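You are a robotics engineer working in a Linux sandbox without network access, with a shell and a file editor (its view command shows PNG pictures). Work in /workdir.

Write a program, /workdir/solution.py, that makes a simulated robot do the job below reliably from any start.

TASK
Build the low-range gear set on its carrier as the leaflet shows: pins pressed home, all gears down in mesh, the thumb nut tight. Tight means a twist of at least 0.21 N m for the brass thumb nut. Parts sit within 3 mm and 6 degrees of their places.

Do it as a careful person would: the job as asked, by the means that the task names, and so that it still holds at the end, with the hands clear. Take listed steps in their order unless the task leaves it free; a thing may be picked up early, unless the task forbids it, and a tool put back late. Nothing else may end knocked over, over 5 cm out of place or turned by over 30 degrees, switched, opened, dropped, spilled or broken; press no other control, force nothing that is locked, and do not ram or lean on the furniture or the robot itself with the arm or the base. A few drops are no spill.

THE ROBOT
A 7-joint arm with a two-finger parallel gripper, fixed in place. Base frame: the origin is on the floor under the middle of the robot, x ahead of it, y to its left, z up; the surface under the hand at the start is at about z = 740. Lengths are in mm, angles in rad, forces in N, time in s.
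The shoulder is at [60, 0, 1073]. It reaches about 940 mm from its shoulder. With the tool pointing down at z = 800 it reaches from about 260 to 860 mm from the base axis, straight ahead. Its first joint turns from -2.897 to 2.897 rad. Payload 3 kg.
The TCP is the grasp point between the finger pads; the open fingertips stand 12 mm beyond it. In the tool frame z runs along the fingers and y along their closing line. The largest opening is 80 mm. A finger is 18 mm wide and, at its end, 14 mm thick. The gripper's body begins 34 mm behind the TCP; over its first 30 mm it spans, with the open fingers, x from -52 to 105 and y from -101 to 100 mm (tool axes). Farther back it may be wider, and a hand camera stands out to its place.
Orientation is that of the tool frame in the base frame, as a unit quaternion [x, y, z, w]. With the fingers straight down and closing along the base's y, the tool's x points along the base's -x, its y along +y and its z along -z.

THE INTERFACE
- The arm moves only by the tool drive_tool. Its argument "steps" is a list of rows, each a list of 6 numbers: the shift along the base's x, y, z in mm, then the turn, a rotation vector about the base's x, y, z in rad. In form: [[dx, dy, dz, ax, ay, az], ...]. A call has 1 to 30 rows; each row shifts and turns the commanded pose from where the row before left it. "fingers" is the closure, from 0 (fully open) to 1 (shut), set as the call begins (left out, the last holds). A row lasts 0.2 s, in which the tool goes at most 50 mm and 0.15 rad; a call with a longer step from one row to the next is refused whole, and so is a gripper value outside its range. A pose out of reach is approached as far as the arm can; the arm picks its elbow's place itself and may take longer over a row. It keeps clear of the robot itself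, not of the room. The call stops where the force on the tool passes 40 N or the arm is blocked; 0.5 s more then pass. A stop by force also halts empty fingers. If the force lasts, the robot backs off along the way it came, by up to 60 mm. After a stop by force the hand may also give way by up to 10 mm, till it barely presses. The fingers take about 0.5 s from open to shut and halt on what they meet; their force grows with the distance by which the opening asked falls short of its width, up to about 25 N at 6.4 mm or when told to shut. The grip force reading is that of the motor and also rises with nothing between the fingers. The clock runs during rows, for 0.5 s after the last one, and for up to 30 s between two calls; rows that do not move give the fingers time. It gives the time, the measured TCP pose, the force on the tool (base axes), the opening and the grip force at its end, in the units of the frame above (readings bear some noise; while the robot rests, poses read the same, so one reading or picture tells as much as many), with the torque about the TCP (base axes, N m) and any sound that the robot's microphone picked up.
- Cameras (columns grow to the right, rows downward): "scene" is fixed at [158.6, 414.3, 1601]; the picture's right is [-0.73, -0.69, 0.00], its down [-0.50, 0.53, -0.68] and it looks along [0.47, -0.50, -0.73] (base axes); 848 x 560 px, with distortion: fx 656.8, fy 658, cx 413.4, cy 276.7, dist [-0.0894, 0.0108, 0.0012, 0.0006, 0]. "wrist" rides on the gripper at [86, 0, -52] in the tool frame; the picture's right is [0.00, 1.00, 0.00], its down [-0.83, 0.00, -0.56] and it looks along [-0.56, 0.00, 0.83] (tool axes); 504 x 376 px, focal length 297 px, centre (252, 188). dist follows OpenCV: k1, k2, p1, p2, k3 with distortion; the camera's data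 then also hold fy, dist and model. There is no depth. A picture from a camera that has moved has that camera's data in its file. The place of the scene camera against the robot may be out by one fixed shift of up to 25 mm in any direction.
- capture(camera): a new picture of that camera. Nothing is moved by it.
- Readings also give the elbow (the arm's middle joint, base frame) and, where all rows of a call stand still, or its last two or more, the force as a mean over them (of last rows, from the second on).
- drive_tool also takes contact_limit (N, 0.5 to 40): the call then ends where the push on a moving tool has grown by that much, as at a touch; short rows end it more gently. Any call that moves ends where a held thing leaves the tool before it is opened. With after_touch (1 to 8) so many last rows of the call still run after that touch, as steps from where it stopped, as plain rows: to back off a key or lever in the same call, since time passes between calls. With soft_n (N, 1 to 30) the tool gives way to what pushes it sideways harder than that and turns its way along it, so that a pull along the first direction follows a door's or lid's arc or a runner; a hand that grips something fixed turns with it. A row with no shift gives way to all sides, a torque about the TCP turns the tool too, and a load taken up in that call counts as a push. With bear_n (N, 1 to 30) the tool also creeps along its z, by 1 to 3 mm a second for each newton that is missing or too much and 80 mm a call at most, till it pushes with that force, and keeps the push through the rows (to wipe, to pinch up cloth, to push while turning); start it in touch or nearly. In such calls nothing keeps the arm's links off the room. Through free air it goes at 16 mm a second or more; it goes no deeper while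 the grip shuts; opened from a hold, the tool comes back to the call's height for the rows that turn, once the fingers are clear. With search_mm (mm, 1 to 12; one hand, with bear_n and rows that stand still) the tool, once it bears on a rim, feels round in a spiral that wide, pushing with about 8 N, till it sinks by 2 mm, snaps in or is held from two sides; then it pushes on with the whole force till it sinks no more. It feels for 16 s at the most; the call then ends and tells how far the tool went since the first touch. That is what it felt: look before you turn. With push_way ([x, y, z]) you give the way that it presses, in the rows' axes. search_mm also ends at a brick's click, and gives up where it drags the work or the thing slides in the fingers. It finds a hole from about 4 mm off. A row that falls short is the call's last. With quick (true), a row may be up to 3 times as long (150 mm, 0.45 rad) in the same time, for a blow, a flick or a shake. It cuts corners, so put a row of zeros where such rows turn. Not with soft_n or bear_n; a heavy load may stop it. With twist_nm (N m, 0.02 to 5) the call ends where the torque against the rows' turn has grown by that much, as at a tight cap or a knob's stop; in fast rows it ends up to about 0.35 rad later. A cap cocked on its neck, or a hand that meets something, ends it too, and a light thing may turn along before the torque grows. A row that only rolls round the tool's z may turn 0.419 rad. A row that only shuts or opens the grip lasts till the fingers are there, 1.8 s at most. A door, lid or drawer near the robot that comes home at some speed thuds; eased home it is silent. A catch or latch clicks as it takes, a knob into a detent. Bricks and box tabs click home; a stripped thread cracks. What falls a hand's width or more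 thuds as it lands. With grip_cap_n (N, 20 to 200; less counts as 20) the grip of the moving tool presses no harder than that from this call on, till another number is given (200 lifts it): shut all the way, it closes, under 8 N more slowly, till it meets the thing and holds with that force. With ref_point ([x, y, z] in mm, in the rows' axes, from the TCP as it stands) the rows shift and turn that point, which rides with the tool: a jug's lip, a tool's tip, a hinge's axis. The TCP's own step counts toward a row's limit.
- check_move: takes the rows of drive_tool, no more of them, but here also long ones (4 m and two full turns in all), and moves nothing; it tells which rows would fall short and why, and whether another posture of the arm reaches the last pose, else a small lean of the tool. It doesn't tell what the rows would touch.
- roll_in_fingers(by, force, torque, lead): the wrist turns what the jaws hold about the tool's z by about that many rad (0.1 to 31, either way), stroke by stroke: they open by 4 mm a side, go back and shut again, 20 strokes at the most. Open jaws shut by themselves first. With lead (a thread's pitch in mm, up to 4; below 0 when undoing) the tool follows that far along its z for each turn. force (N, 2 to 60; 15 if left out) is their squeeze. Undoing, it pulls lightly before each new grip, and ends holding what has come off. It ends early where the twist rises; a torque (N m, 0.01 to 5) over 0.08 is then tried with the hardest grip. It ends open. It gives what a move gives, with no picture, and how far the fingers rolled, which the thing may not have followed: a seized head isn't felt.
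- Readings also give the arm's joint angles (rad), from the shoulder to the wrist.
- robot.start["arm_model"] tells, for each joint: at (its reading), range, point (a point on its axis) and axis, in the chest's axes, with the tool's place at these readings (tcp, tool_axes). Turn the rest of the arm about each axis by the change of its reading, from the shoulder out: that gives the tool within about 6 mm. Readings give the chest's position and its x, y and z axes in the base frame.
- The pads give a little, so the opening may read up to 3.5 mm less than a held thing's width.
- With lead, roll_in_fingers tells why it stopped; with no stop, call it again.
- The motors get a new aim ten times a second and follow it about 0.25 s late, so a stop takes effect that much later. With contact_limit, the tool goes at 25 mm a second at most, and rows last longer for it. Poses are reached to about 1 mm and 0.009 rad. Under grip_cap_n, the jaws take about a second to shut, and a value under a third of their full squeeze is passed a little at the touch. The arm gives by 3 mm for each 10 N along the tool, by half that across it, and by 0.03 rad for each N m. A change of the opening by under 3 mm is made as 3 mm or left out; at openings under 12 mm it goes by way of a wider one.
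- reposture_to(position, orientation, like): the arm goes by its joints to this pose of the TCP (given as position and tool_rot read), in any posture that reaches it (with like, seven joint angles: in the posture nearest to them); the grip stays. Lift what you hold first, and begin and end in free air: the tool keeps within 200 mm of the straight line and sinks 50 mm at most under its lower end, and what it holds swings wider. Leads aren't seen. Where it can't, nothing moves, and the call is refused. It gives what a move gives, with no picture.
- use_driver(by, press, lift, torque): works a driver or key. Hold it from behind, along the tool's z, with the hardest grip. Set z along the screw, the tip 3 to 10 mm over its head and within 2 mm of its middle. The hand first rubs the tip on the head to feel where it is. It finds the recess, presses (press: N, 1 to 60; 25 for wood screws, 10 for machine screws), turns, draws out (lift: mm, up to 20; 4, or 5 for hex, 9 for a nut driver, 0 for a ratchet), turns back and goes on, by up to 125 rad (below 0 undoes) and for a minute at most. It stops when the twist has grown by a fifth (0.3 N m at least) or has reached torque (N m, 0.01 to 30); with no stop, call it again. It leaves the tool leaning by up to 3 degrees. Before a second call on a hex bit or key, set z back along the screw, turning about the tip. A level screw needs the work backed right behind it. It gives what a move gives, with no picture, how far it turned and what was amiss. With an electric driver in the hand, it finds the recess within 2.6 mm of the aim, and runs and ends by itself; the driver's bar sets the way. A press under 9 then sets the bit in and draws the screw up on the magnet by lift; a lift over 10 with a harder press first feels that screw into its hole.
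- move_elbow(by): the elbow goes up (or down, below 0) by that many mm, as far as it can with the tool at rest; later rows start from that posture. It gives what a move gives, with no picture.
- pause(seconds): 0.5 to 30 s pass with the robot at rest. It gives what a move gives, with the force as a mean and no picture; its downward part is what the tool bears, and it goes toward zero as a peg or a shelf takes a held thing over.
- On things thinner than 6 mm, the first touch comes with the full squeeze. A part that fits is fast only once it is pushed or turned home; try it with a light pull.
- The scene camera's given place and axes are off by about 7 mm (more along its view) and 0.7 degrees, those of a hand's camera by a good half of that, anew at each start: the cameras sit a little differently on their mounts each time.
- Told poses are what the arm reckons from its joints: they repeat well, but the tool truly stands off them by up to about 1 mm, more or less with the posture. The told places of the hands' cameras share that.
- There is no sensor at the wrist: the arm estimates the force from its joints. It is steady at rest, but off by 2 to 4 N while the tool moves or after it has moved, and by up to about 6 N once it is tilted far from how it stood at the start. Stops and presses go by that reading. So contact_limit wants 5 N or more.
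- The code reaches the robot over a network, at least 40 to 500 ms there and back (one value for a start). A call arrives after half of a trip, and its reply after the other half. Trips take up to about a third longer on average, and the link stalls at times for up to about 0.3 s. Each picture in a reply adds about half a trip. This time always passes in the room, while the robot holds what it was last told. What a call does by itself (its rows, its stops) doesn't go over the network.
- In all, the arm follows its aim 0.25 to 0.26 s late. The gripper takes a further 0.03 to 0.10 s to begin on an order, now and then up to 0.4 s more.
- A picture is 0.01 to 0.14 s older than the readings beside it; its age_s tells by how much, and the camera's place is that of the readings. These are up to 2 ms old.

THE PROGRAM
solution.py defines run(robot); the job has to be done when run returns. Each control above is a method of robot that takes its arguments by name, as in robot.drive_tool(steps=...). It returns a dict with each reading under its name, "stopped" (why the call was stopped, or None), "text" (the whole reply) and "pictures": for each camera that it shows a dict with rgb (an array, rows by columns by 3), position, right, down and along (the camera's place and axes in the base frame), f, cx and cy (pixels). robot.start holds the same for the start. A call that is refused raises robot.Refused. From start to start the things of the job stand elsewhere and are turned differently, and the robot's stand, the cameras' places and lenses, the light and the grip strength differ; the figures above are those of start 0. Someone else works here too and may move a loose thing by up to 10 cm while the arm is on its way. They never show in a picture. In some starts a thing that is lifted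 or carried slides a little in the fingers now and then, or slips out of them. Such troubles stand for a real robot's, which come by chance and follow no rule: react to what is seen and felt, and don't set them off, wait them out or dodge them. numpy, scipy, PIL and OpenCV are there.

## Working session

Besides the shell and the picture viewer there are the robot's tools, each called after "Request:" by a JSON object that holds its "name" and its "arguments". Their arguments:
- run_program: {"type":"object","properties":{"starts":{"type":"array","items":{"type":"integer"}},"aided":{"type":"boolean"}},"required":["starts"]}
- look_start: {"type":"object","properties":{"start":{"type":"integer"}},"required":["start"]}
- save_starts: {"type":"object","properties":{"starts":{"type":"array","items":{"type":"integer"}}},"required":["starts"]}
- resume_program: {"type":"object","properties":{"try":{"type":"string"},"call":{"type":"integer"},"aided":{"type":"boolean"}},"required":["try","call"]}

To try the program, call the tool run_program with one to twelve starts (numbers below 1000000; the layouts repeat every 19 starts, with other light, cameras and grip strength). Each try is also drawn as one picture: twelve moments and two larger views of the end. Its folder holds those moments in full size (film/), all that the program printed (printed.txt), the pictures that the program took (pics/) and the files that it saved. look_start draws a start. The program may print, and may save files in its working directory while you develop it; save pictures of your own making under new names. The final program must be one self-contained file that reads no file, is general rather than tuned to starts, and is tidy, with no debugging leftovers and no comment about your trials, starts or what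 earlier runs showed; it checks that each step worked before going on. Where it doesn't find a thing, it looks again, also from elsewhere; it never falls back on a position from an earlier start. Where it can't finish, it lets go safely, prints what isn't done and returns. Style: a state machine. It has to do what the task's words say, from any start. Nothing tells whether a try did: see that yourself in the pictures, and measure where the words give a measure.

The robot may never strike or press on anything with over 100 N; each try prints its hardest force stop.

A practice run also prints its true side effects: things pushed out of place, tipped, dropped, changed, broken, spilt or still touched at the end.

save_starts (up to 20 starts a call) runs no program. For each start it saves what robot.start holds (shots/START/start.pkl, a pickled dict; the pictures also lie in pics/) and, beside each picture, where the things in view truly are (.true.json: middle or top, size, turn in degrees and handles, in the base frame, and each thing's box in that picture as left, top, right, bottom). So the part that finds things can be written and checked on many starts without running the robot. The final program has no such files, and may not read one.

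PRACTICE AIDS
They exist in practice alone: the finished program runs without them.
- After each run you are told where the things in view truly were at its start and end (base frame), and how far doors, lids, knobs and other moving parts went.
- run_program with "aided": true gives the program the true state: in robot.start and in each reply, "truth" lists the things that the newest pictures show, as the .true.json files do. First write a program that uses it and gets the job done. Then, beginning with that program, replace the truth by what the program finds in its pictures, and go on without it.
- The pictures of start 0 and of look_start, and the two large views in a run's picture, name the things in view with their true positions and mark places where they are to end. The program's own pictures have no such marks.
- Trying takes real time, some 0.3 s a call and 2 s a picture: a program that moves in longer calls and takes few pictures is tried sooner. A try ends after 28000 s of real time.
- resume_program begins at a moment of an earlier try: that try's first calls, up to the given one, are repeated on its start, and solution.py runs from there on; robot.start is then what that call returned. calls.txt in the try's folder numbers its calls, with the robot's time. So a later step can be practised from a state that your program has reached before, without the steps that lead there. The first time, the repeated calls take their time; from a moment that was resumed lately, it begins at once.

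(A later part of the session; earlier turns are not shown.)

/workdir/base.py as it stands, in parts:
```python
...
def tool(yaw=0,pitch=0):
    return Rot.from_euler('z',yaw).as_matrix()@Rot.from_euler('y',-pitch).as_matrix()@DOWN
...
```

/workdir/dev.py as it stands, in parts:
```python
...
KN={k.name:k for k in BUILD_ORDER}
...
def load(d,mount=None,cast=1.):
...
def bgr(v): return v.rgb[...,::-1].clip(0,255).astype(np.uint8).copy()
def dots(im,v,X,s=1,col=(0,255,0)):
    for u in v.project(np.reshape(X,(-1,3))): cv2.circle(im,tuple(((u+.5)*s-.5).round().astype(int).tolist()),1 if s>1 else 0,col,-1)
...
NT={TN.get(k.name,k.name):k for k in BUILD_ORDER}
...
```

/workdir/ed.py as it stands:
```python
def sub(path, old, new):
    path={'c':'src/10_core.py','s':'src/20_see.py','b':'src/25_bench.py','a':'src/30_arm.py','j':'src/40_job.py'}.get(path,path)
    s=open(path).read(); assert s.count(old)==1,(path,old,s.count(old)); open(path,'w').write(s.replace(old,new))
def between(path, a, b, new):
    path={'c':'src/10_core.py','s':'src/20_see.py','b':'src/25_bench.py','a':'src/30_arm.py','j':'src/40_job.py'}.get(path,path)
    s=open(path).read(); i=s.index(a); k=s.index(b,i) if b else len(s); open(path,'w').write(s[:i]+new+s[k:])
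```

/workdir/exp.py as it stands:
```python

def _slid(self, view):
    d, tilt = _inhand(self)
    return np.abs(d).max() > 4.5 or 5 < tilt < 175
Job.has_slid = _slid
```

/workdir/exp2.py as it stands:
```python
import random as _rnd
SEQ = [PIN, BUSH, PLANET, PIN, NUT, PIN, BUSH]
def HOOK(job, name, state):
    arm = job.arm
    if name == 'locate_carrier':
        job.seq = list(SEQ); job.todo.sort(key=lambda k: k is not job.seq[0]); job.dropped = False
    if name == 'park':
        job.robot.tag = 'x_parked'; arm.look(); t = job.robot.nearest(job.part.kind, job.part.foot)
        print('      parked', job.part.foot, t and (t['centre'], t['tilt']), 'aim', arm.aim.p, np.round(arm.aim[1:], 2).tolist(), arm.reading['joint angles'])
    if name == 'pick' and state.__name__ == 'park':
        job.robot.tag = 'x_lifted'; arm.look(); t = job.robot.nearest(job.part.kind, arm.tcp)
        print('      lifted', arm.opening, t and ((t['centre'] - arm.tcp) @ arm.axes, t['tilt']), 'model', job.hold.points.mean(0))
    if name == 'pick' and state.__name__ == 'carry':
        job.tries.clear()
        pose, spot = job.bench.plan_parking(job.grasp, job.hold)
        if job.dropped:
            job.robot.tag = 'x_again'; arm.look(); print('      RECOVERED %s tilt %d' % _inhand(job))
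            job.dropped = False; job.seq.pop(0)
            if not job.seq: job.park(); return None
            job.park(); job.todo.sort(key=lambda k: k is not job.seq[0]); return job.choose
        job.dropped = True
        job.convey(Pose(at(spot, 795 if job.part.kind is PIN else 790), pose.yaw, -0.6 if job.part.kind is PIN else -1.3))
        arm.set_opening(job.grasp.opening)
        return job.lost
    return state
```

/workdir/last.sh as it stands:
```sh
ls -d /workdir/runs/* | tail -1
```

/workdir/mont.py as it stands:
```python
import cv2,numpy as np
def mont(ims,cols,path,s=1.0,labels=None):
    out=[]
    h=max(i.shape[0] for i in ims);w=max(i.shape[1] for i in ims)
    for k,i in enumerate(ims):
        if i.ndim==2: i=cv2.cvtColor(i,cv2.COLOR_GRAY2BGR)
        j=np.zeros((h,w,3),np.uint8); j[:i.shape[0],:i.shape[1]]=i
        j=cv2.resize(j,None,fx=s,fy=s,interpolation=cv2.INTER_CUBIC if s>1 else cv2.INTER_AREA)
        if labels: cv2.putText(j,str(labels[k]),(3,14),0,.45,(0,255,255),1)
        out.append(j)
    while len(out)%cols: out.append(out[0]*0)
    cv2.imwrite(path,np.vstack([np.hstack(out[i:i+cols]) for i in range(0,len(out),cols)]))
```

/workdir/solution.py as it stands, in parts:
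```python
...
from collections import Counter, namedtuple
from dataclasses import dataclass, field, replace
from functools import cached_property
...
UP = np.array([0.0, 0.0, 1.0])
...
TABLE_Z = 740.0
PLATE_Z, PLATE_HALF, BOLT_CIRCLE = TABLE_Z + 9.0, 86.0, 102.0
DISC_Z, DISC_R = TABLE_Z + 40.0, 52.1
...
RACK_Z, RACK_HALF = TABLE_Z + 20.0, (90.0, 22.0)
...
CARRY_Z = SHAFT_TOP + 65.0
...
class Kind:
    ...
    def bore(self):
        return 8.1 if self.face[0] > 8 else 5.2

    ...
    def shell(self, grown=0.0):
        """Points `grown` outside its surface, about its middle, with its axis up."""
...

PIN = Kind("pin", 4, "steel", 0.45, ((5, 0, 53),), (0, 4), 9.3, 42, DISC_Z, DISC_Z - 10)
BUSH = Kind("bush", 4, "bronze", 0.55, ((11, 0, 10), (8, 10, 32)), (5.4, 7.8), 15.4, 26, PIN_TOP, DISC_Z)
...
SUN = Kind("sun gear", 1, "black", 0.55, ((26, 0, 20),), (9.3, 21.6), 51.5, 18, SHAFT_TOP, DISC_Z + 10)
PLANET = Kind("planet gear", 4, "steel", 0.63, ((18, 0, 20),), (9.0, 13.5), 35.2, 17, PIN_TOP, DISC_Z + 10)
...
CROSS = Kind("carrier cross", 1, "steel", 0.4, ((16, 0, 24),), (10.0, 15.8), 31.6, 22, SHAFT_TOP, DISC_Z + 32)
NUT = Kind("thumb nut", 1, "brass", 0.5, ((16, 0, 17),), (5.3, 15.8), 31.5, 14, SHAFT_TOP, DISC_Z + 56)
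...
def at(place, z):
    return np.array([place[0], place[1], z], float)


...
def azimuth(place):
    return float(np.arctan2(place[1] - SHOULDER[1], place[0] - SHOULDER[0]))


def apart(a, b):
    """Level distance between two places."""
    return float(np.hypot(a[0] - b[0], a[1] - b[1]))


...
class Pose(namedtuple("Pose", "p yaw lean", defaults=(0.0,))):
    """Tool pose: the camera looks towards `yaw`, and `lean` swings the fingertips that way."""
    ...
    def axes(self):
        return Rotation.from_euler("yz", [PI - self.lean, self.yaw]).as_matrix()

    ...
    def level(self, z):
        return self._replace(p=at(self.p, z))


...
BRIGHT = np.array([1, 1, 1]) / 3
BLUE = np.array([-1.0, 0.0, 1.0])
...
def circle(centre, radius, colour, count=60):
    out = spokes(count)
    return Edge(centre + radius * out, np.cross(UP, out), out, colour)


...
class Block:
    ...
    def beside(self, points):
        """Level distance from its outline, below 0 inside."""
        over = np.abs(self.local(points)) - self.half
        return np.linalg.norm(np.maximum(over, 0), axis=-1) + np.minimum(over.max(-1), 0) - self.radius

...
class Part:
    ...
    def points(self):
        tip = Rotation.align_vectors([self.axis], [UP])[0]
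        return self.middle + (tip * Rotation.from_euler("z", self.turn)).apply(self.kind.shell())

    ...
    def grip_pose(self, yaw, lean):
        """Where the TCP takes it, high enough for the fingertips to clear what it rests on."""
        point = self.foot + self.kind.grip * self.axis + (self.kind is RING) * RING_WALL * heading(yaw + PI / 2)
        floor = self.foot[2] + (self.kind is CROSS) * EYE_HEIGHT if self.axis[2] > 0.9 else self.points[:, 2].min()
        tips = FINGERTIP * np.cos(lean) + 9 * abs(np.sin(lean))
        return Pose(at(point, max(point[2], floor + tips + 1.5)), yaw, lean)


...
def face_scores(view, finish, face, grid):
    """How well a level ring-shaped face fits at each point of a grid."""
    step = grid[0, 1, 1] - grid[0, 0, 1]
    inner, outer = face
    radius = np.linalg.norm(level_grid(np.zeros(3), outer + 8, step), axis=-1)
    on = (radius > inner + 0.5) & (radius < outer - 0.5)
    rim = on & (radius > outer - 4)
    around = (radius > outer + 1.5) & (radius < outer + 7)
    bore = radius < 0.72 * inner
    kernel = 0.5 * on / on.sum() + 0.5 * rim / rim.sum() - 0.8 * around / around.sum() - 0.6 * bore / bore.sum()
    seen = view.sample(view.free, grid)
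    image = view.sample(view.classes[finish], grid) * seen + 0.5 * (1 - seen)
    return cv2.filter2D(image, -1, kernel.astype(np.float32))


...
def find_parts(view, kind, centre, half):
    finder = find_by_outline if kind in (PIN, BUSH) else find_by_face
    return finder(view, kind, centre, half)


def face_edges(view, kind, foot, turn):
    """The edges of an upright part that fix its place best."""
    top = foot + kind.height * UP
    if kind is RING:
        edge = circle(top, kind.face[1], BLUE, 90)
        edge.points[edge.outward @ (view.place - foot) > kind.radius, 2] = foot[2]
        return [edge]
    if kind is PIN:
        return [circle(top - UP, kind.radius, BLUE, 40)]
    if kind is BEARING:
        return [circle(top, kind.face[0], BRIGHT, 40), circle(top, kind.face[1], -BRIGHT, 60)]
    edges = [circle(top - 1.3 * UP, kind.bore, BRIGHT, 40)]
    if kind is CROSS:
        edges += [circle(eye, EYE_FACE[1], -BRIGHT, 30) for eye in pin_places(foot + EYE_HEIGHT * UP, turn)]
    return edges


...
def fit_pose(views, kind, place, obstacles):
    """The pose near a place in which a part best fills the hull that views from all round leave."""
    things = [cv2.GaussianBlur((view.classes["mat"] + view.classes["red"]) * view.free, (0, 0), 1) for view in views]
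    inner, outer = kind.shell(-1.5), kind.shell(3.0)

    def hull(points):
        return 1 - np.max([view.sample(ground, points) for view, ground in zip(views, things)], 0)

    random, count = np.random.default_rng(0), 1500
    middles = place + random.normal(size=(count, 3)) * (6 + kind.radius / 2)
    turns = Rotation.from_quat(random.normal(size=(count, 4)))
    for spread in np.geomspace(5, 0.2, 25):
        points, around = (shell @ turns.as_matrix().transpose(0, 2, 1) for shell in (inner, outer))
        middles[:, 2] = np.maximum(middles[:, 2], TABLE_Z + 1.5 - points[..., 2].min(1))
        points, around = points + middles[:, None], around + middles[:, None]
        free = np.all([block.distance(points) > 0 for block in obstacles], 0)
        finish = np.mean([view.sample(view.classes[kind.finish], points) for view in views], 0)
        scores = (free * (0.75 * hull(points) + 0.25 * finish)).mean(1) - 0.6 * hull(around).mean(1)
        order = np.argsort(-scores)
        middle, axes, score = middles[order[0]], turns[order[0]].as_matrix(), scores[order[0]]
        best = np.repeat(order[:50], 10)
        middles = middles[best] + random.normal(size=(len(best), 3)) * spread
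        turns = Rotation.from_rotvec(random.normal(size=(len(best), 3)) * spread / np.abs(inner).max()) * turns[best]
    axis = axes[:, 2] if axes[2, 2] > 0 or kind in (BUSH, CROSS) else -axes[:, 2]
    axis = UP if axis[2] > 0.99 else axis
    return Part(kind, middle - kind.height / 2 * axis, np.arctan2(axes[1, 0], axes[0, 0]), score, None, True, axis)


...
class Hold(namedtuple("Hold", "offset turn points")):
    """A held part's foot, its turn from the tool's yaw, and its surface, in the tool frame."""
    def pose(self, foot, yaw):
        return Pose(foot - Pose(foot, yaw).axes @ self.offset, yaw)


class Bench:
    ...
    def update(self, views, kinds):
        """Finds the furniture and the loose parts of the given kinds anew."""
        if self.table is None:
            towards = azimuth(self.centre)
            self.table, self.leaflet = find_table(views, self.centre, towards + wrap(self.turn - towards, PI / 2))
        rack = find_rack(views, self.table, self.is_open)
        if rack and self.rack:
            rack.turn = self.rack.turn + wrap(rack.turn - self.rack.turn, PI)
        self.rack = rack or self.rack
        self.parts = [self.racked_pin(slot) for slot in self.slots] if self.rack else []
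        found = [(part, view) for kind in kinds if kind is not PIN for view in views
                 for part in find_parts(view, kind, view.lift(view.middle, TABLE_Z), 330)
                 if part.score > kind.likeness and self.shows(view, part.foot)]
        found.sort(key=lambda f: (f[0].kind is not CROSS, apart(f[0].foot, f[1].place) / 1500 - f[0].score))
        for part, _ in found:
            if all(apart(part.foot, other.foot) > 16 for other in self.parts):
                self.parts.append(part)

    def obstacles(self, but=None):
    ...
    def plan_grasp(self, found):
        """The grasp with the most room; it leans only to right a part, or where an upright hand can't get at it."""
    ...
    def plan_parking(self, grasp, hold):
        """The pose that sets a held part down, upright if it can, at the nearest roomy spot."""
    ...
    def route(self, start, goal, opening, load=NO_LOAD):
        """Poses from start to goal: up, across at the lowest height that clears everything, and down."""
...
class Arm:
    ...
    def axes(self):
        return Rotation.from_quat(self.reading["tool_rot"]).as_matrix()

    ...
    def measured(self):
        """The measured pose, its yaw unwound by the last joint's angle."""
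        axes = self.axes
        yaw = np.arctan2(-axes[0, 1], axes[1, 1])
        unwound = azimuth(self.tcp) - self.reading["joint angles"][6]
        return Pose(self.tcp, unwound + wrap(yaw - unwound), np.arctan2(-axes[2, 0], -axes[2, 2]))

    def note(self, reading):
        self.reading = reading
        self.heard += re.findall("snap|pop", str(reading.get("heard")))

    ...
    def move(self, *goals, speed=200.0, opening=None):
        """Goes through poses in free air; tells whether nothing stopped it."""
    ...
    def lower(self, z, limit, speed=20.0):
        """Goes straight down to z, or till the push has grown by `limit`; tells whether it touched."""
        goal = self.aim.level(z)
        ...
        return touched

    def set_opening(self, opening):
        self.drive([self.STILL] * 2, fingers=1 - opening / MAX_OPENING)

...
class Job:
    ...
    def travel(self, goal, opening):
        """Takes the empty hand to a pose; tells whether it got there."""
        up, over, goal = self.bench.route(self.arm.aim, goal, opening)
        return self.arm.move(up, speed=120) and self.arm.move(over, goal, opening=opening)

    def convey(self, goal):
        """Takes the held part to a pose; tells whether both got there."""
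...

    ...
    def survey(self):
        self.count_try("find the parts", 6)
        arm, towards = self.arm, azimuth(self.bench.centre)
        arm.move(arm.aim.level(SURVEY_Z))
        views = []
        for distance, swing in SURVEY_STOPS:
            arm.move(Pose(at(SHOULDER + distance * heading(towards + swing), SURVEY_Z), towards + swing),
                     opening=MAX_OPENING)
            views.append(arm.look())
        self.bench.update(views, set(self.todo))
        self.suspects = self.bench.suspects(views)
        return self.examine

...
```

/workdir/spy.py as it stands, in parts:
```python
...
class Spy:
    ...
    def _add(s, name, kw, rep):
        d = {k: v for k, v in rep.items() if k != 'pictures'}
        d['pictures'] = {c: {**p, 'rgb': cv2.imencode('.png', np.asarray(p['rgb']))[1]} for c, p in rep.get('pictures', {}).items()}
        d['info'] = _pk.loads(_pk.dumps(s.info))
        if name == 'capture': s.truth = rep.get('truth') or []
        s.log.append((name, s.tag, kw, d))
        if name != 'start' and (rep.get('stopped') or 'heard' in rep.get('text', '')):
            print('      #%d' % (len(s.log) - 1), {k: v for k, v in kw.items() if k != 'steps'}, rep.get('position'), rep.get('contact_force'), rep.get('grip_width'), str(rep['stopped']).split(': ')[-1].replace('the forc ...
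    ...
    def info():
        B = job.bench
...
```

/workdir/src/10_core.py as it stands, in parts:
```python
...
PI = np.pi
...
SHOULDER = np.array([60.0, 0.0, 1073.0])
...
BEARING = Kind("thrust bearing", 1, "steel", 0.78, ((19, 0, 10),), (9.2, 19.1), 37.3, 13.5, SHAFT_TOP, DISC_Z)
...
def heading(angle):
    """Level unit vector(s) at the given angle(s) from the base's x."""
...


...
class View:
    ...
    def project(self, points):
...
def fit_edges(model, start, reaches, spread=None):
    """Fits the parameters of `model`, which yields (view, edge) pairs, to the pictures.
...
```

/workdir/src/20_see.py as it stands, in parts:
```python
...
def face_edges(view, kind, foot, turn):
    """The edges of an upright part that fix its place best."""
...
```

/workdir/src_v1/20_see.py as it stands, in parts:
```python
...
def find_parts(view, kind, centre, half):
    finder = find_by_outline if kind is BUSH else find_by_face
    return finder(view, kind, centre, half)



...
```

```bash
cd /workdir && python3 - <<'E'
from ed import *
sub('c','PIN = Kind("pin", 4, "steel", 0.45, ((5, 0, 53),), (0, 4),','PIN = Kind("pin", 4, "steel", 0.6, ((5, 0, 53),), (0, 4.8),')
sub('s','bore = radius < 0.72 * inner\n    kernel = 0.5 * on / on.sum() + 0.5 * rim / rim.sum() - 0.8 * around / around.sum() - 0.6 * bore / bore.sum()','bore = radius < 0.72 * inner\n    kernel = sum(weight * zone / max(zone.sum(), 1) for weight, zone in ((0.5, on), (0.5, rim), (-0.8, around), (-0.6, bore)))')
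sub('s','if kind in (PIN, BUSH) else find_by_face','if kind is BUSH else find_by_face')
sub('s','circle(top - UP, kind.radius, BLUE, 40)','circle(top - 0.5 * UP, kind.face[1], -BRIGHT, 40)')
sub('s','kind.shell(-1.5), kind.shell(3.0)','kind.shell(-inset), kind.shell(3.0)')
sub('s','    inner, outer = kind.shell(','    inset = 2.5 if kind in (SUN, PLANET) else 1.5\n    inner, outer = kind.shell(')
sub('s','TABLE_Z + 1.5 - points','TABLE_Z + inset - points')
sub('s','''    return Part(kind, middle - kind.height / 2 * axis, np.arctan2(axes[1, 0], axes[0, 0]), score, None, True, axis)
''','''    part = Part(kind, middle - kind.height / 2 * axis, np.arctan2(axes[1, 0], axes[0, 0]), score, None, True, axis)
    gap = min(part.points[:, 2].min() - np.array([TABLE_Z, PLATE_Z, RACK_Z, DISC_Z]), key=abs)
    part.foot[2] -= gap if abs(gap) < 3.5 else 0.0
    return part
''')
sub('s','floor + tips + 1.5','floor + tips + (0.5 if self.stray else 1.5)')
sub('b','''for kind in kinds if kind is not PIN for view in views''','''for kind in kinds for view in views''')
sub('b','''key=lambda f: (f[0].kind is not CROSS, apart''','''key=lambda f: ((f[0].kind is PIN) - (f[0].kind is CROSS), apart''')
sub('b','''            if all(apart(part.foot, other.foot) > 16 for other in self.parts):
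''','''            if part.kind is PIN and any(block.beside(part.foot) < 20 for block in self.obstacles()):
                continue
            if all(apart(part.foot, other.foot) > 16 for other in self.parts):
''')
sub('j','''self.bench.update(views, set(self.todo))''','''self.bench.update(views, Counter(self.todo) - Counter({PIN: len(self.bench.slots)}))''')
sub('a','''    def set_opening(self''','''    def straighten(self):
        """Brings the elbow back over the line from shoulder to hand, if it has wandered off."""
        joints = self.reading["joint angles"]
        if abs(joints[2]) > 1.0 and self.move(self.aim.level(max(self.aim.p[2], CARRY_Z + 20))):
            towards = azimuth(self.tcp)
            like = [towards, 0.3, 0.0, joints[3], 0.0, joints[5], towards - self.aim.yaw]
            with suppress(self.robot.Refused):
                self.note(self.robot.reposture_to(position=self.reading["position"],
                                                  orientation=self.reading["tool_rot"], like=like))
            self.aim = self.measured()

    def set_opening(self''')
sub('c','from dataclasses','from contextlib import suppress\nfrom dataclasses')
sub('j','''        up, over, goal = self.bench.route(self.arm.aim, goal, opening)''','''        self.arm.straighten()
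        up, over, goal = self.bench.route(self.arm.aim, goal, opening)''')
sub('spy.py',"        if name == 'capture'","        if name == 'reposture_to': print('      ok reposture', np.array(rep['position']) - kw['position'], s.log[-1][3].get('joint angles'), rep['joint angles'], rep['time_s'] - s.log[-1][3].get('time_s', 0))\n        if name == 'capture'")
sub('exp2.py',"job.convey(Pose(at(spot, 795 if job.part.kind is PIN else 790), pose.yaw, -0.6 if job.part.kind is PIN else -1.3))","job.convey(Pose(at(spot, 900), pose.yaw)); arm.move(Pose(at(spot, 900), pose.yaw, -1.2), Pose(at(spot, 810), pose.yaw, -1.2))")
sub('exp2.py',"SEQ = [PIN, BUSH, PLANET, PIN, NUT, PIN, BUSH]","SEQ = [PIN, BUSH, PLANET, NUT, SUN]")
sub('exp2.py',"    if name == 'park':","""    if name == 'survey' and not hasattr(job, 'felt'):
        job.felt = True; g = job.bench.plan_grasp(job.bench.parts[0]); _, spot = job.bench.plan_parking(g, Hold(0, 0, np.array([[0, 0, 42.]])))
        for lean in (0, .25, .42):
            job.travel(Pose(at(spot, 765), azimuth(spot), lean), 27); arm.lower(748, 5, 5); print('touch', lean, arm.tcp, arm.reading['contact_force'])
    if len(job.robot.log) > 600: return None
    if name == 'park':""")
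E
cat src/*.py spy.py exp.py exp2.py > solution.py && python3 -c "import solution"
```

```text
(no output)
```

Request:
{"name": "run_program", "arguments": {"starts": [2], "aided": true}}

```text
start 2: the program ran to its end; ended at 611 s after 276 calls; force stops 0; side effects: none; picture: runs/014_start2/film.png
truly, at the start (base frame, mm): bronze bush middle [606.0, -365.0, 756.0], turned 13.0 degrees; planet gear middle [579.0, -498.0, 750.0], turned -132.0 degrees; bronze bush middle [443.0, -501.0, 756.0], turned -169.0 degrees; planet gear middle [731.0, -334.0, 750.0], turned -17.0 degrees; bronze bush middle [520.0, -292.0, 756.0], turned -150.0 degrees; planet gear middle [444.0, -363.0, 750.0], turned 45.0 degrees; bronze bush middle [734.0, -161.0, 756.0], turned 113.0 degrees; planet gear middle [577.0, -310.0, 750.0], turned -57.0 degrees; thrust bearing middle [722.0, -78.0, 745.0], turned -41.0 degrees; sun gear middle [797.0, 204.0, 750.0], turned 134.0 degrees; ring gear middle [479.0, 42.0, 750.0], turned 133.0 degrees; carrier cross middle [526.0, 204.0, 752.0], turned 100.0 degrees; planet pin middle [670.0, -289.0, 770.0], turned -90.0 degrees; planet pin middle [670.0, -333.0, 770.0], turned -90.0 degrees; planet pin middle [670.0, -377.0, 770.0], turned -90.0 degrees; planet pin middle [670.0, -421.0, 770.0], turned -90.0 degrees
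truly, at the end (base frame, mm): bronze bush middle [606.0, -365.0, 756.0], turned 13.0 degrees; planet gear middle [349.0, -304.0, 750.0], turned 50.0 degrees; bronze bush middle [443.0, -501.0, 756.0], turned -169.0 degrees; planet gear middle [731.0, -334.0, 750.0], turned -17.0 degrees; bronze bush middle [317.0, -369.0, 756.0], turned 92.0 degrees; planet gear middle [444.0, -363.0, 750.0], turned 45.0 degrees; planet gear middle [577.0, -310.0, 750.0], turned -57.0 degrees; sun gear middle [562.0, 381.0, 750.0], turned -20.0 degrees; ring gear middle [479.0, 42.0, 750.0], turned 133.0 degrees; carrier cross middle [526.0, 204.0, 752.0], turned 100.0 degrees; planet pin middle [670.0, -289.0, 770.0], turned -90.0 degrees; planet pin middle [670.0, -333.0, 770.0], turned -90.0 degrees; planet pin middle [514.0, -436.0, 745.0], turned -44.0 degrees; planet pin middle [371.0, -548.0, 766.0], turned -26.0 degrees
```

```bash
cd /workdir && grep -v -E "choose|sight|examine|^ *$" $(sh last.sh)/printed.txt | uniq -f 2 | cut -c1-170 | head -90
```

```text
   0 #0 locate_carrier pin 17
  19 #10 survey pin 17
      ok reposture [0.4 0.2 0.3] [-2.192, 0.77, 1.524, 1.953, -0.815, 1.265, 0.534] [-0.916, 0.134, 0.002, 2.007, -0.002, 1.0, 0.0] 3.6000000000000014
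      #30 {'contact_limit': 5} [519.2, -431.6, 752.3] [-1.3, 1.5, 0.5] 27.2 changed by as much as was aske 
touch 0 [ 519.2 -431.6  752.3] [-1.3, 1.5, 0.5]
      #33 {'contact_limit': 5} [518.7, -432.0, 753.9] [0.0, 0.4, 2.3] 27.2 changed by as much as was aske 
touch 0.25 [ 518.7 -432.   753.9] [0.0, 0.4, 2.3]
      #36 {'contact_limit': 5} [518.5, -431.8, 754.7] [0.5, 0.3, 0.8] 27.2 changed by as much as was aske 
touch 0.42 [ 518.5 -431.8  754.7] [0.5, 0.3, 0.8]
  87 #39 pick pin 17 [ 669.  -376.2  744. ] [-0.7  0.  11.5]
 104 #46 lost pin 17
 104 #46 survey pin 17
 140 #64 pick pin 17 [ 669.1 -420.5  744. ] [-0.6  0.  13.5]
      RECOVERED [-0.9 -0.5 -0.1] tilt 1
 167 #75 pick bush 17 [ 519.  -291.7  740. ] [-1.7  0.   9.2]
 183 #82 lost bush 17
 183 #82 survey bush 17
      seen bush [ 511.5 -443.2  750.1] tilt 98 score 0.16 true ([443.0, -501.0, 756.0], 0)
      seen bush [ 298.7 -355.4  750.4] tilt 99 score 0.77 true ([299.0, -357.0, 750.0], 98)
 280 #125 pick bush 17 [ 286.9 -365.9  752.9] [-2.4  0.4  9.4]
      lifted 14.8 (array([-7.4,  0.2,  9.1]), 97) model [-8.1 -0.2  9. ]
 286 #130 park bush 17 [-22.2   0.   12.8] 14.8
      #132 {'contact_limit': 6} [312.1, -364.7, 770.7] [-1.8, 0.1, 1.6] 14.8 changed by as much as was aske 
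      parked [ 316.  -370.1  740. ] ([297.0, -376.0, 756.0], 0) aim [ 312.3 -365.1  770.7] [-2.51, -0.59] [-2.861, -1.714, 1.754, 2.384, 2.051, 2.086, 0.456]
      ok reposture [ 0.2  0.3 -0.2] [-2.857, -1.723, 1.56, 2.426, 1.923, 2.222, 0.471] [-0.222, 0.332, -0.892, 2.443, 1.1, 0.976, 0.529] 6.199999999999989
 312 #139 survey bush 17
 344 #157 pick bush 17 [ 296.1 -375.9  740. ] [-1.  0. 20.]
      RECOVERED [-0.3 -0.4 -0. ] tilt 0
      #164 {'contact_limit': 6} [317.0, -368.1, 765.9] [-0.2, 0.5, 0.9] 15.2 changed by as much as was aske 
 377 #169 pick planet gear 17 [ 578.6 -497.4  740. ] [2.  0.  7.2]
 395 #176 lost planet gear 17
 395 #176 survey planet gear 17
 433 #194 pick planet gear 17 [ 401.7 -293.3  740. ] [-1.3  0.  11.5]
      RECOVERED [-0.6 -0.9 -0.1] tilt 180
      #201 {'contact_limit': 6} [349.5, -304.1, 756.7] [-0.5, 0.4, 1.1] 35.0 changed by as much as was aske 
 458 #205 pick thumb nut 17 [639.6  91.7 740. ] [0.5 0.  6.9]
      #212 {'fingers': 0.38125} [649.3, 217.8, 860.2] [0.0, -1.5, -0.9] 49.2 None thud
 475 #212 lost thumb nut 17
 475 #212 survey thumb nut 17
      ok reposture [-0.3 -0.2 -0.3] [0.955, -0.723, -1.641, 1.957, -0.771, 1.239, 0.506] [-0.866, 0.133, -0.052, 2.011, 0.01, 0.997, -0.01] 4.100000000000023
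 517 #232 pick thumb nut 17 [662.1 135.3 740. ] [-0.4  0.   6.8]
      RECOVERED [0. 0. 0.] tilt -1
 540 #243 pick sun gear 17 [796.2 205.2 740. ] [0.1 0.  9.9]
 556 #250 lost sun gear 17
 556 #250 survey sun gear 17
 594 #268 pick sun gear 17 [565.6 384.3 740. ] [ 0.6  0.  26. ]
      RECOVERED [ 0.3  0.2 -0.2] tilt 0
```

```bash
cd /workdir && cat > t16.py <<'E'
from dev import *
def fk(M,q):
    p=np.array(M['tcp'],float); A=np.array(M['tool_axes']).T
    for i in range(6,-1,-1):
        R=Rotation.from_rotvec(np.array(M['axis'][i])*(q[i]-M['at'][i])).as_matrix(); o=np.array(M['point'][i]); p=o+R@(p-o); A=R@A
    return p+[0,0,1073],A
if __name__=='__main__':
  out=[]
  for d in ('011_start11','011_start8','011_start6','011_start15'):
    L=pickle.load(open('runs/'+d+'/log.pkl','rb')); M=L[0][3]['arm_model']
    for i,(n,t,kw,r) in enumerate(L[::3]):
        if 'joint angles' not in r or r['position'][2]<900 or abs(r['joint angles'][2])<1: continue
        q=np.array(r['joint angles']); p,A=fk(M,q); az=azimuth(p)
        f=lambda x:(lambda P,B:np.r_[P-p,300*Rotation.from_matrix(B@A.T).as_rotvec(),100*x[2]])(*fk(M,x))
        q2=least_squares(f,[az,.3,0,q[3],0,q[5],q[6]]).x
        D=np.array([fk(M,q+(q2-q)*s)[0]-p for s in np.linspace(0,1,11)])@np.c_[heading(az),heading(az+PI/2),UP]
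        out.append((abs(q[2]),apart(p,SHOULDER),*D.min(0),*D.max(0)))
  out=np.array(sorted(out)); print(out[::len(out)//22].round(1))
E
python3 t16.py
```

```text
[[   1.   307.   -42.5   -6.6    0.     0.    22.5   79.8]
 [   1.   557.6  -13.8    0.   -35.5    0.     4.8    0. ]
 [   1.   580.2   -2.6   -0.   -20.2    0.     1.5    0. ]
 [   1.   582.3   -4.9    0.   -30.9    0.     2.3    0. ]
 [   1.1  580.9   -2.9    0.   -21.8    0.     1.6    0. ]
 [   1.1  522.1  -10.1   -0.9  -26.7    0.     1.9    0. ]
 [   1.1  579.6   -3.    -0.   -22.6    0.     1.7    0. ]
 [   1.1  542.6  -16.5   -0.2  -40.7    0.     5.5    0. ]
 [   1.1  544.   -16.6   -0.2  -41.1    0.     5.7    0. ]
 [   1.2  579.9   -4.4   -0.   -30.8    0.     3.     0. ]
 [   1.2  580.1   -5.3   -0.   -34.9    0.     3.7    0. ]
 [   1.2  582.1   -8.1   -0.   -47.3    0.     5.9    0. ]
 [   1.2  540.4  -26.7    0.   -60.7    0.    11.4    0. ]
 [   1.3  580.4   -7.9   -0.   -47.5    0.     6.4    0. ]
 [   1.3  530.7  -37.3    0.   -77.4    0.    17.4    0. ]
 [   1.3  539.6  -43.9    0.   -87.2    0.    23.     0. ]
 [   1.4  530.   -42.6    0.   -85.2    0.    20.8    0. ]
 [   1.4  579.9  -79.8  -19.3    0.     0.    71.7  280.9]
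 [   1.4  474.8  -13.1   -3.5  -33.2    0.     1.3    0. ]
 [   1.4  409.4    0.     0.     0.    11.8   12.5   73.4]
 [   1.7  612.6  -50.   -15.8    0.     9.6   98.1  382.7]
 [   1.7  530.1    0.     0.     0.    13.4   37.5  197.8]
 [   1.8  716.7 -137.9  -70.7    0.     9.5  145.9  574.8]
 [   1.8  579.8  -11.    -1.8   -0.     0.2   16.5  142.3]
 [   1.8  579.8  -11.2   -1.9   -0.     0.2   16.8  143.9]
 [   1.8  578.8   -9.4   -1.5   -0.     0.4   14.9  136.5]
 [   1.8  529.8    0.     0.     0.    16.7   26.7  168.9]
 [   1.8  536.7    0.     0.    -0.    16.3   28.4  178.4]
 [   1.9  580.4   -7.1   -1.2   -0.     0.6   12.4  127.3]
 [   1.9  546.3   -0.    -0.    -0.    16.6   29.7  190.3]
 [   1.9  579.9   -4.5   -0.8   -0.     0.9    9.3  113.3]
 [   2.   504.8   -0.     0.    -0.    17.2    9.1   80. ]
 [   2.   708.7  -89.   -54.4    0.    12.8  105.4  515.1]
 [   2.1  669.4  -38.8  -25.9    0.    13.5   70.5  409.4]
 [   2.1  330.3 -137.9  -41.8 -201.9    0.    63.6    0. ]
 [   2.1  657.   -25.3  -18.9    0.    14.2   59.7  374.8]
 [   2.1  667.3  -33.3  -24.1    0.    14.2   65.6  399.2]
 [   2.2  658.2  -22.4  -18.9    0.    14.8   56.2  371.2]
 [   2.2  474.8   -0.    -0.2    0.     6.2    2.8   20.6]
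 [   2.2  330.1 -121.3  -45.8 -198.3    0.    52.8    0. ]
 [   2.2  474.9    0.    -0.3    0.     5.7    2.6   18.9]
 [   2.3  732.9 -105.7  -74.6   -0.    13.6  103.7  556.7]
 [   2.5  529.7    0.     0.     0.    19.2    7.1   98.2]]
```

```bash
cd /workdir && cat > t17.py <<'E'
from dev import *
import os
if not os.path.exists('inhand.pkl'):
    D=[]
    for d in sorted(glob.glob('runs/011_*')):
        V=load(d)
        for a,b in zip(V,V[1:]):
            if a.tag=='align': a.d=d; a.rgb=a.rgb.astype(np.float16); D.append(a)
    pickle.dump(D,open('inhand.pkl','wb'))
D=pickle.load(open('inhand.pkl','rb')); R={}
for v in D:
    v.rgb=v.rgb.astype(np.float32); k=v.kind; foot=v.tcp+v.tool@v.info['hold'][0]; yaw=np.arctan2(-v.tool[0,1],v.tool[1,1]); turn=yaw+v.info['hold'][1]
    T=[t for t in v.truth if NT.get(t['name']) is k]; t=min(T,key=lambda t:np.linalg.norm(t['centre']-foot)) if T else None
    tr=(t['centre']-foot-k.height/2*UP)@v.tool if t else np.zeros(3)
    v.free[:]=1
    def model(x): return [(v,e) for e in face_edges(v,k,foot+v.tool[:,:2]@x,turn)[:1]]
    x,sh=fit_edges(model,[0,0],(8,5,3,2),spread=[3,1])
    R.setdefault(k.name,[]).append((*x,sh,*tr,t['tilt'] if t else 0))
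for k,r in R.items():
    r=np.array(r); ok=np.abs(r[:,3:6]).max(1)<3; print(k,len(r),'mean',r[ok].mean(0),'sd',r[ok].std(0)[:6],'min share %.2f'%r[ok,2].min(),'x range',r[ok,0].min().round(1),r[ok,0].max().round(1),'corr %.2f'%np.corrcoef(r[ok,0],r[ok,3])[0,1]); 
    if (~ok).any(): print(r[~ok])
E
python3 t17.py 2>&1 | grep -v Warn
```

```text
  c /= stddev[:, None]
  c /= stddev[None, :]
pin 32 mean [ 0.87 -0.11  0.18  0.    0.    0.    0.  ] sd [2.53 1.03 0.09 0.   0.   0.  ] min share 0.00 x range -4.5 5.5 corr nan
bush 31 mean [-1.22 -0.15  0.64  0.    0.    0.    0.  ] sd [1.49 0.9  0.17 0.   0.   0.  ] min share 0.38 x range -4.6 1.6 corr nan
thrust bearing 7 mean [-2.33  0.95  0.33  0.    0.    0.    0.  ] sd [0.85 1.53 0.04 0.   0.   0.  ] min share 0.28 x range -3.6 -0.8 corr nan
sun gear 7 mean [-0.76  0.39  0.92  0.    0.    0.    0.  ] sd [0.92 1.12 0.07 0.   0.   0.  ] min share 0.78 x range -2.0 0.9 corr nan
planet gear 27 mean [-0.77 -0.08  0.75  0.    0.    0.    0.  ] sd [1.53 0.82 0.19 0.   0.   0.  ] min share 0.38 x range -4.2 3.1 corr nan
ring gear 6 mean [-0.44 -0.76  0.07  0.    0.    0.    0.  ] sd [1.67 2.11 0.09 0.   0.   0.  ] min share 0.00 x range -3.9 1.6 corr nan
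carrier cross 6 mean [-0.32  0.11  0.8   0.    0.    0.    0.  ] sd [0.33 0.87 0.04 0.   0.   0.  ] min share 0.72 x range -0.7 0.3 corr nan
thumb nut 5 mean [-0.78  0.07  0.96  0.    0.    0.    0.  ] sd [0.88 0.86 0.09 0.   0.   0.  ] min share 0.78 x range -1.9 0.6 corr nan
```

```bash
cd /workdir && cat > t18.py <<'E'
from dev import *
D=pickle.load(open('inhand.pkl','rb')); ims=[];lab=[]
sel=[]
for k,n in ((PIN,8),(BUSH,6),(PLANET,6),(BEARING,2),(NUT,1),(CROSS,1)):
    L=[v for v in D if v.kind==k]; sel+=L[::len(L)//n][:n]
sel[7]=[v for v in D if v.kind==PIN and v.d.endswith('start9')][3]
for v in sel:
    v.rgb=v.rgb.astype(np.float32); k=KN[v.kind.name]; foot=v.tcp+v.tool@v.info['hold'][0]
    im=cv2.resize(bgr(v),None,fx=2,fy=2,interpolation=cv2.INTER_CUBIC)
    dots(im,v,circle(foot+k.height*UP,k.face[1],BRIGHT,16).points,2)
    ims.append(im[2*250:,2*190:2*314]); lab.append(f'{v.d[9:]} {v.i}')
mont(ims,6,'v/a.png',1,lab)
E
python3 t18.py; sed -i 's/k=v.kind;/k=KN[v.kind.name];/' t17.py; python3 t17.py 2>&1 | grep -v Warn
```

```text
pin 32 mean [ 0.34 -0.04  0.38 -0.45 -0.09 -0.08  0.16] sd [1.81 0.68 0.18 0.91 0.43 0.4 ] min share 0.00 x range -3.4 3.4 corr 0.55
bush 31 mean [-1.22 -0.15  0.64 -0.53 -0.2  -0.07  0.16] sd [1.49 0.9  0.17 1.   0.35 0.46] min share 0.38 x range -4.6 1.6 corr 0.46
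thrust bearing 7 mean [ 0.1   0.43  0.78 -0.17  0.07 -0.23  0.  ] sd [0.75 1.01 0.11 0.87 0.34 0.26] min share 0.62 x range -1.0 1.1 corr 0.95
sun gear 7 mean [-0.76  0.39  0.92 -0.4   0.11 -0.14  0.  ] sd [0.92 1.12 0.07 1.3  0.34 0.14] min share 0.78 x range -2.0 0.9 corr 0.93
planet gear 27 mean [-0.92 -0.01  0.76 -0.14 -0.09 -0.01  0.04] sd [1.35 0.76 0.19 1.1  0.43 0.35] min share 0.38 x range -4.2 1.6 corr 0.54
[[ 3.13 -1.8   0.45 -0.74  0.01  3.7   0.  ]]
ring gear 6 mean [ 0.73  0.55  0.1  -0.46  0.35  0.8   0.75] sd [1.94 0.98 0.02 1.52 0.42 0.17] min share 0.08 x range -1.2 3.5 corr 0.97
[[-0.02  1.75  0.1  -0.73  0.17  4.05  3.  ]
 [ 1.19 -0.52  0.1   0.98 -0.08  3.06  4.  ]]
carrier cross 6 mean [-0.32  0.11  0.8  -0.7  -0.17 -0.09  0.17] sd [0.33 0.87 0.04 1.08 0.65 0.41] min share 0.72 x range -0.7 0.3 corr 0.74
thumb nut 5 mean [-0.78  0.07  0.96  0.55 -0.24  0.04  0.  ] sd [0.88 0.86 0.09 1.1  0.48 0.08] min share 0.78 x range -1.9 0.6 corr 0.10
```

View /workdir/v/a.png

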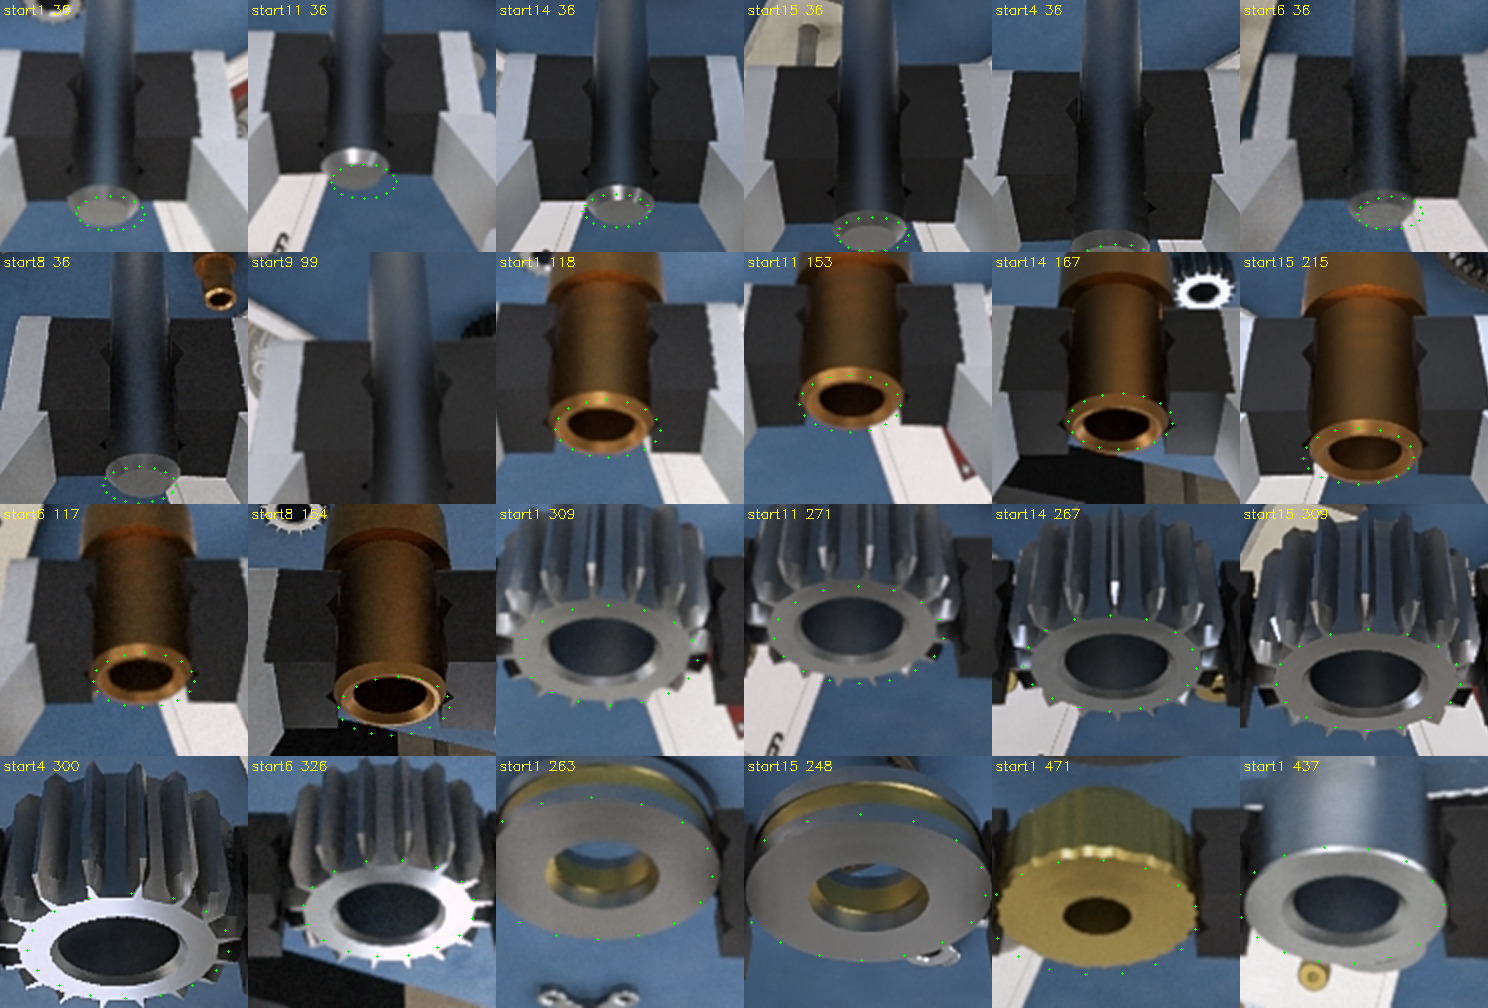

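```bash
cd /workdir && cat > t17.py <<'E'
from dev import *
import os
if not os.path.exists('inhand2.pkl'):
    D=[]
    for d in sorted(glob.glob('runs/011_*')):
        V=load(d)
        for a,b in zip(V,V[1:]):
            if b.tag=='align' and a.tag=='x_lifted': a.d=d; a.rgb=a.rgb.astype(np.float16); b.rgb=b.rgb.astype(np.float16); D.append((a,b))
    pickle.dump(D,open('inhand2.pkl','wb'))
D=pickle.load(open('inhand2.pkl','rb')); R={}
print(sorted({(round(a.focal[0]),a.d[9:]) for a,b in D}))
def field_(v):
    g=np.log(cv2.GaussianBlur(v.rgb.mean(2),(0,0),1.2)+20); G=np.stack(np.gradient(g),-1)
    return (G/np.hypot(np.linalg.norm(G,axis=-1,keepdims=True),0.04)).astype(np.float32)
for a,v in D:
    for w in (a,v): w.rgb=w.rgb.astype(np.float32)
    k=KN[v.kind.name]; foot=v.tcp+v.tool@v.info['hold'][0]
    T=[t for t in v.truth if NT.get(t['name']) is k]; t=min(T,key=lambda t:np.linalg.norm(t['centre']-foot)) if T else None
    tr=(t['centre']-foot-k.height/2*UP)@v.tool if t else np.zeros(3)
    half=min(k.width/2-1,10); top=v.tcp+(k.height-k.grip)*UP
    P=v.project(top+np.array([[half+2,-half,4],[half+2,half,4],[-half*.5,0,0]])@v.tool.T); lo=P.min(0).astype(int); hi=np.minimum(P.max(0).astype(int),[504,371])
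    A=field_(a)[lo[1]:hi[1],lo[0]:hi[0]]; B=field_(v)[lo[1]-40:hi[1]+40,lo[0]:hi[0]]
    if len(A)<4: print('out',a.d,k.name); continue
    c=cv2.matchTemplate(B,A,cv2.TM_CCORR_NORMED)[:,0]
    R.setdefault(k.name,[]).append((c.argmax()-40,c.max(),c[37:44].max(),*tr,t['tilt'] if t else 0,v.st['grip_width']-a.st['grip_width']))
for k,r in R.items():
    r=np.array(r); ok=(np.abs(r[:,3:6]).max(1)<3)&(np.abs(r[:,0])<3); print(k,len(r),'shift',r[ok,0].min(),r[ok,0].max(),'ncc min %.2f med %.2f'%(r[ok,1].min(),np.median(r[ok,1])),'dw',r[ok,7].min().round(1),r[ok,7].max().round(1)); 
    if (~ok).any(): print(r[~ok])
E
python3 t17.py 2>&1 | grep -v Warn; python3 - <<'E'
import glob,pickle
print(sorted(round(pickle.load(open(f,'rb'))['pictures']['wrist']['f']) for f in glob.glob('/workdir/shots/*/start.pkl')))
E
```

```text
[(297, 'start1'), (297, 'start11'), (297, 'start14'), (297, 'start15'), (297, 'start4'), (297, 'start6'), (297, 'start8'), (297, 'start9')]
out runs/011_start9 pin
out runs/011_start9 pin
pin 30 shift -1.0 0.0 ncc min 0.48 med 0.75 dw -0.2 0.0
[[ -7.     0.54   0.43   1.01  -0.31  -0.31   0.     0.  ]
 [ 11.     0.59   0.47  -1.43  -0.23   0.3    0.     0.  ]
 [  7.     0.62   0.48  -1.2   -0.72  -0.5    0.     0.  ]
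 [  8.     0.5    0.44  -1.62   0.33  -0.5    0.     0.  ]
 [-18.     0.5    0.43   1.15  -0.93  -0.01   1.     0.  ]
 [-10.     0.98   0.97   0.06  -0.35  -0.3    1.     0.  ]]
bush 31 shift -1.0 2.0 ncc min 0.70 med 0.83 dw -0.3 0.0
[[-8.    0.7   0.47 -1.89 -0.41  1.71  0.    0.  ]]
thrust bearing 7 shift -1.0 0.0 ncc min 0.22 med 0.41 dw 0.0 0.0
sun gear 7 shift 0.0 0.0 ncc min 0.57 med 0.69 dw 0.0 0.0
planet gear 27 shift 0.0 0.0 ncc min 0.73 med 0.83 dw 0.0 0.0
[[-12.     0.69   0.04  -0.74   0.01   3.7    0.    -0.1 ]]
ring gear 6 shift -1.0 1.0 ncc min 0.56 med 0.62 dw 0.0 0.0
[[  0.     0.66   0.66  -0.73   0.17   4.05   3.     0.4 ]
 [-11.     0.42   0.41  -1.5    1.07   0.64   0.     0.  ]
 [  0.     0.65   0.65   0.98  -0.08   3.06   4.     0.2 ]]
carrier cross 6 shift 0.0 0.0 ncc min 0.82 med 0.89 dw 0.0 0.0
thumb nut 5 shift 0.0 0.0 ncc min 0.86 med 0.89 dw 0.0 0.0
[297, 297, 297, 297, 297, 297, 297, 297, 297, 297, 297, 297, 297, 297, 297, 297, 297, 297, 297]
```

```bash
cd /workdir && python3 - <<'E'
from dev import *
for f in sorted(glob.glob('/workdir/shots/*/start.pkl'),key=lambda f:int(f.split('/')[-2])):
    s=pickle.load(open(f,'rb')); p=s['pictures']['wrist']; A=Rotation.from_quat(s['tool_rot']).as_matrix()
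    print(f.split('/')[-2],(np.array(p['position'])-s['position'])@A,np.array(p['along'])@A,np.array(p['right'])@A,s['chest position'],s['arm_model']['point'][0])
E
```

```text
0 [ 86.    -0.49 -52.5 ] [-0.56 -0.    0.83] [0. 1. 0.] [-0.2, 0.0, 1073.0] [60.0, 0.0, 0.0]
1 [ 86.9  -1.  -53. ] [-0.56  0.    0.83] [-0.  1. -0.] [-0.0, -0.1, 1072.9] [60.0, 0.0, 0.0]
2 [ 87.3   0.2 -52.4] [-0.56 -0.    0.83] [-0.  1.  0.] [-0.0, -0.0, 1073.0] [60.0, 0.0, 0.0]
3 [ 86.8    1.01 -52.7 ] [-0.56 -0.    0.83] [-0.  1.  0.] [0.0, 0.0, 1072.9] [60.0, 0.0, 0.0]
4 [ 87.4   0.2 -52.4] [-0.56  0.    0.83] [ 0.  1. -0.] [-0.1, -0.1, 1072.9] [60.0, 0.0, 0.0]
5 [ 85.7  -0.5 -52.8] [-0.56  0.    0.83] [-0.  1. -0.] [-0.1, 0.0, 1072.9] [60.0, 0.0, 0.0]
6 [ 87.3  -0.5 -52.5] [-0.56  0.    0.83] [ 0.  1. -0.] [-0.1, -0.2, 1073.3] [60.0, 0.0, 0.0]
7 [ 86.59  -1.55 -52.4 ] [-0.56  0.    0.83] [ 0.  1. -0.] [-0.1, 0.0, 1073.0] [60.0, 0.0, 0.0]
8 [ 85.6   0.2 -52.4] [-0.56 -0.    0.83] [-0.  1.  0.] [-0.1, -0.1, 1073.1] [60.0, 0.0, 0.0]
9 [ 87.4   -0.63 -52.57] [-0.56  0.    0.83] [ 0.  1. -0.] [0.1, 0.1, 1073.0] [60.0, 0.0, 0.0]
10 [ 85.6   -0.47 -52.43] [-0.56  0.    0.83] [-0.  1. -0.] [-0.1, 0.2, 1073.1] [60.0, 0.0, 0.0]
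11 [ 85.4  -0.9 -52.5] [-0.56  0.    0.83] [ 0.  1. -0.] [-0.1, -0.1, 1072.9] [60.0, 0.0, 0.0]
12 [ 85.7  -0.5 -52.5] [-0.56 -0.    0.83] [0. 1. 0.] [-0.2, 0.0, 1072.9] [60.0, 0.0, 0.0]
13 [ 86.3   -1.23 -52.4 ] [-0.56 -0.    0.83] [-0.  1.  0.] [0.0, -0.1, 1073.2] [60.0, 0.0, 0.0]
14 [ 87.6  -0.1 -52.4] [-0.56 -0.    0.83] [0. 1. 0.] [0.1, -0.1, 1072.9] [60.0, 0.0, 0.0]
15 [ 87.3   0.3 -52.6] [-0.56 -0.    0.83] [0. 1. 0.] [-0.1, 0.0, 1073.2] [60.0, 0.0, 0.0]
16 [ 85.5   0.3 -52.3] [-0.56  0.    0.83] [-0.  1. -0.] [0.2, -0.0, 1072.9] [60.0, 0.0, 0.0]
17 [ 86.81   1.03 -52.33] [-0.56  0.    0.83] [ 0.  1. -0.] [-0.0, -0.1, 1072.8] [60.0, 0.0, 0.0]
18 [ 85.59  -0.97 -52.77] [-0.56 -0.    0.83] [-0.  1.  0.] [-0.1, 0.0, 1073.0] [60.0, 0.0, 0.0]
```

Request:
{"name": "save_starts", "arguments": {"starts": [19,20,21,22,23,24,25,26,27,28,29,30]}}

```text
shots/19: start.pkl, pics/000_scene.true.json, pics/000_wrist.true.json
shots/20: start.pkl, pics/000_scene.true.json, pics/000_wrist.true.json
shots/21: start.pkl, pics/000_scene.true.json, pics/000_wrist.true.json
shots/22: start.pkl, pics/000_scene.true.json, pics/000_wrist.true.json
shots/23: start.pkl, pics/000_scene.true.json, pics/000_wrist.true.json
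shots/24: start.pkl, pics/000_scene.true.json, pics/000_wrist.true.json
shots/25: start.pkl, pics/000_scene.true.json, pics/000_wrist.true.json
shots/26: start.pkl, pics/000_scene.true.json, pics/000_wrist.true.json
shots/27: start.pkl, pics/000_scene.true.json, pics/000_wrist.true.json
shots/28: start.pkl, pics/000_scene.true.json, pics/000_wrist.true.json
shots/29: start.pkl, pics/000_scene.true.json, pics/000_wrist.true.json
shots/30: start.pkl, pics/000_scene.true.json, pics/000_wrist.true.json
```

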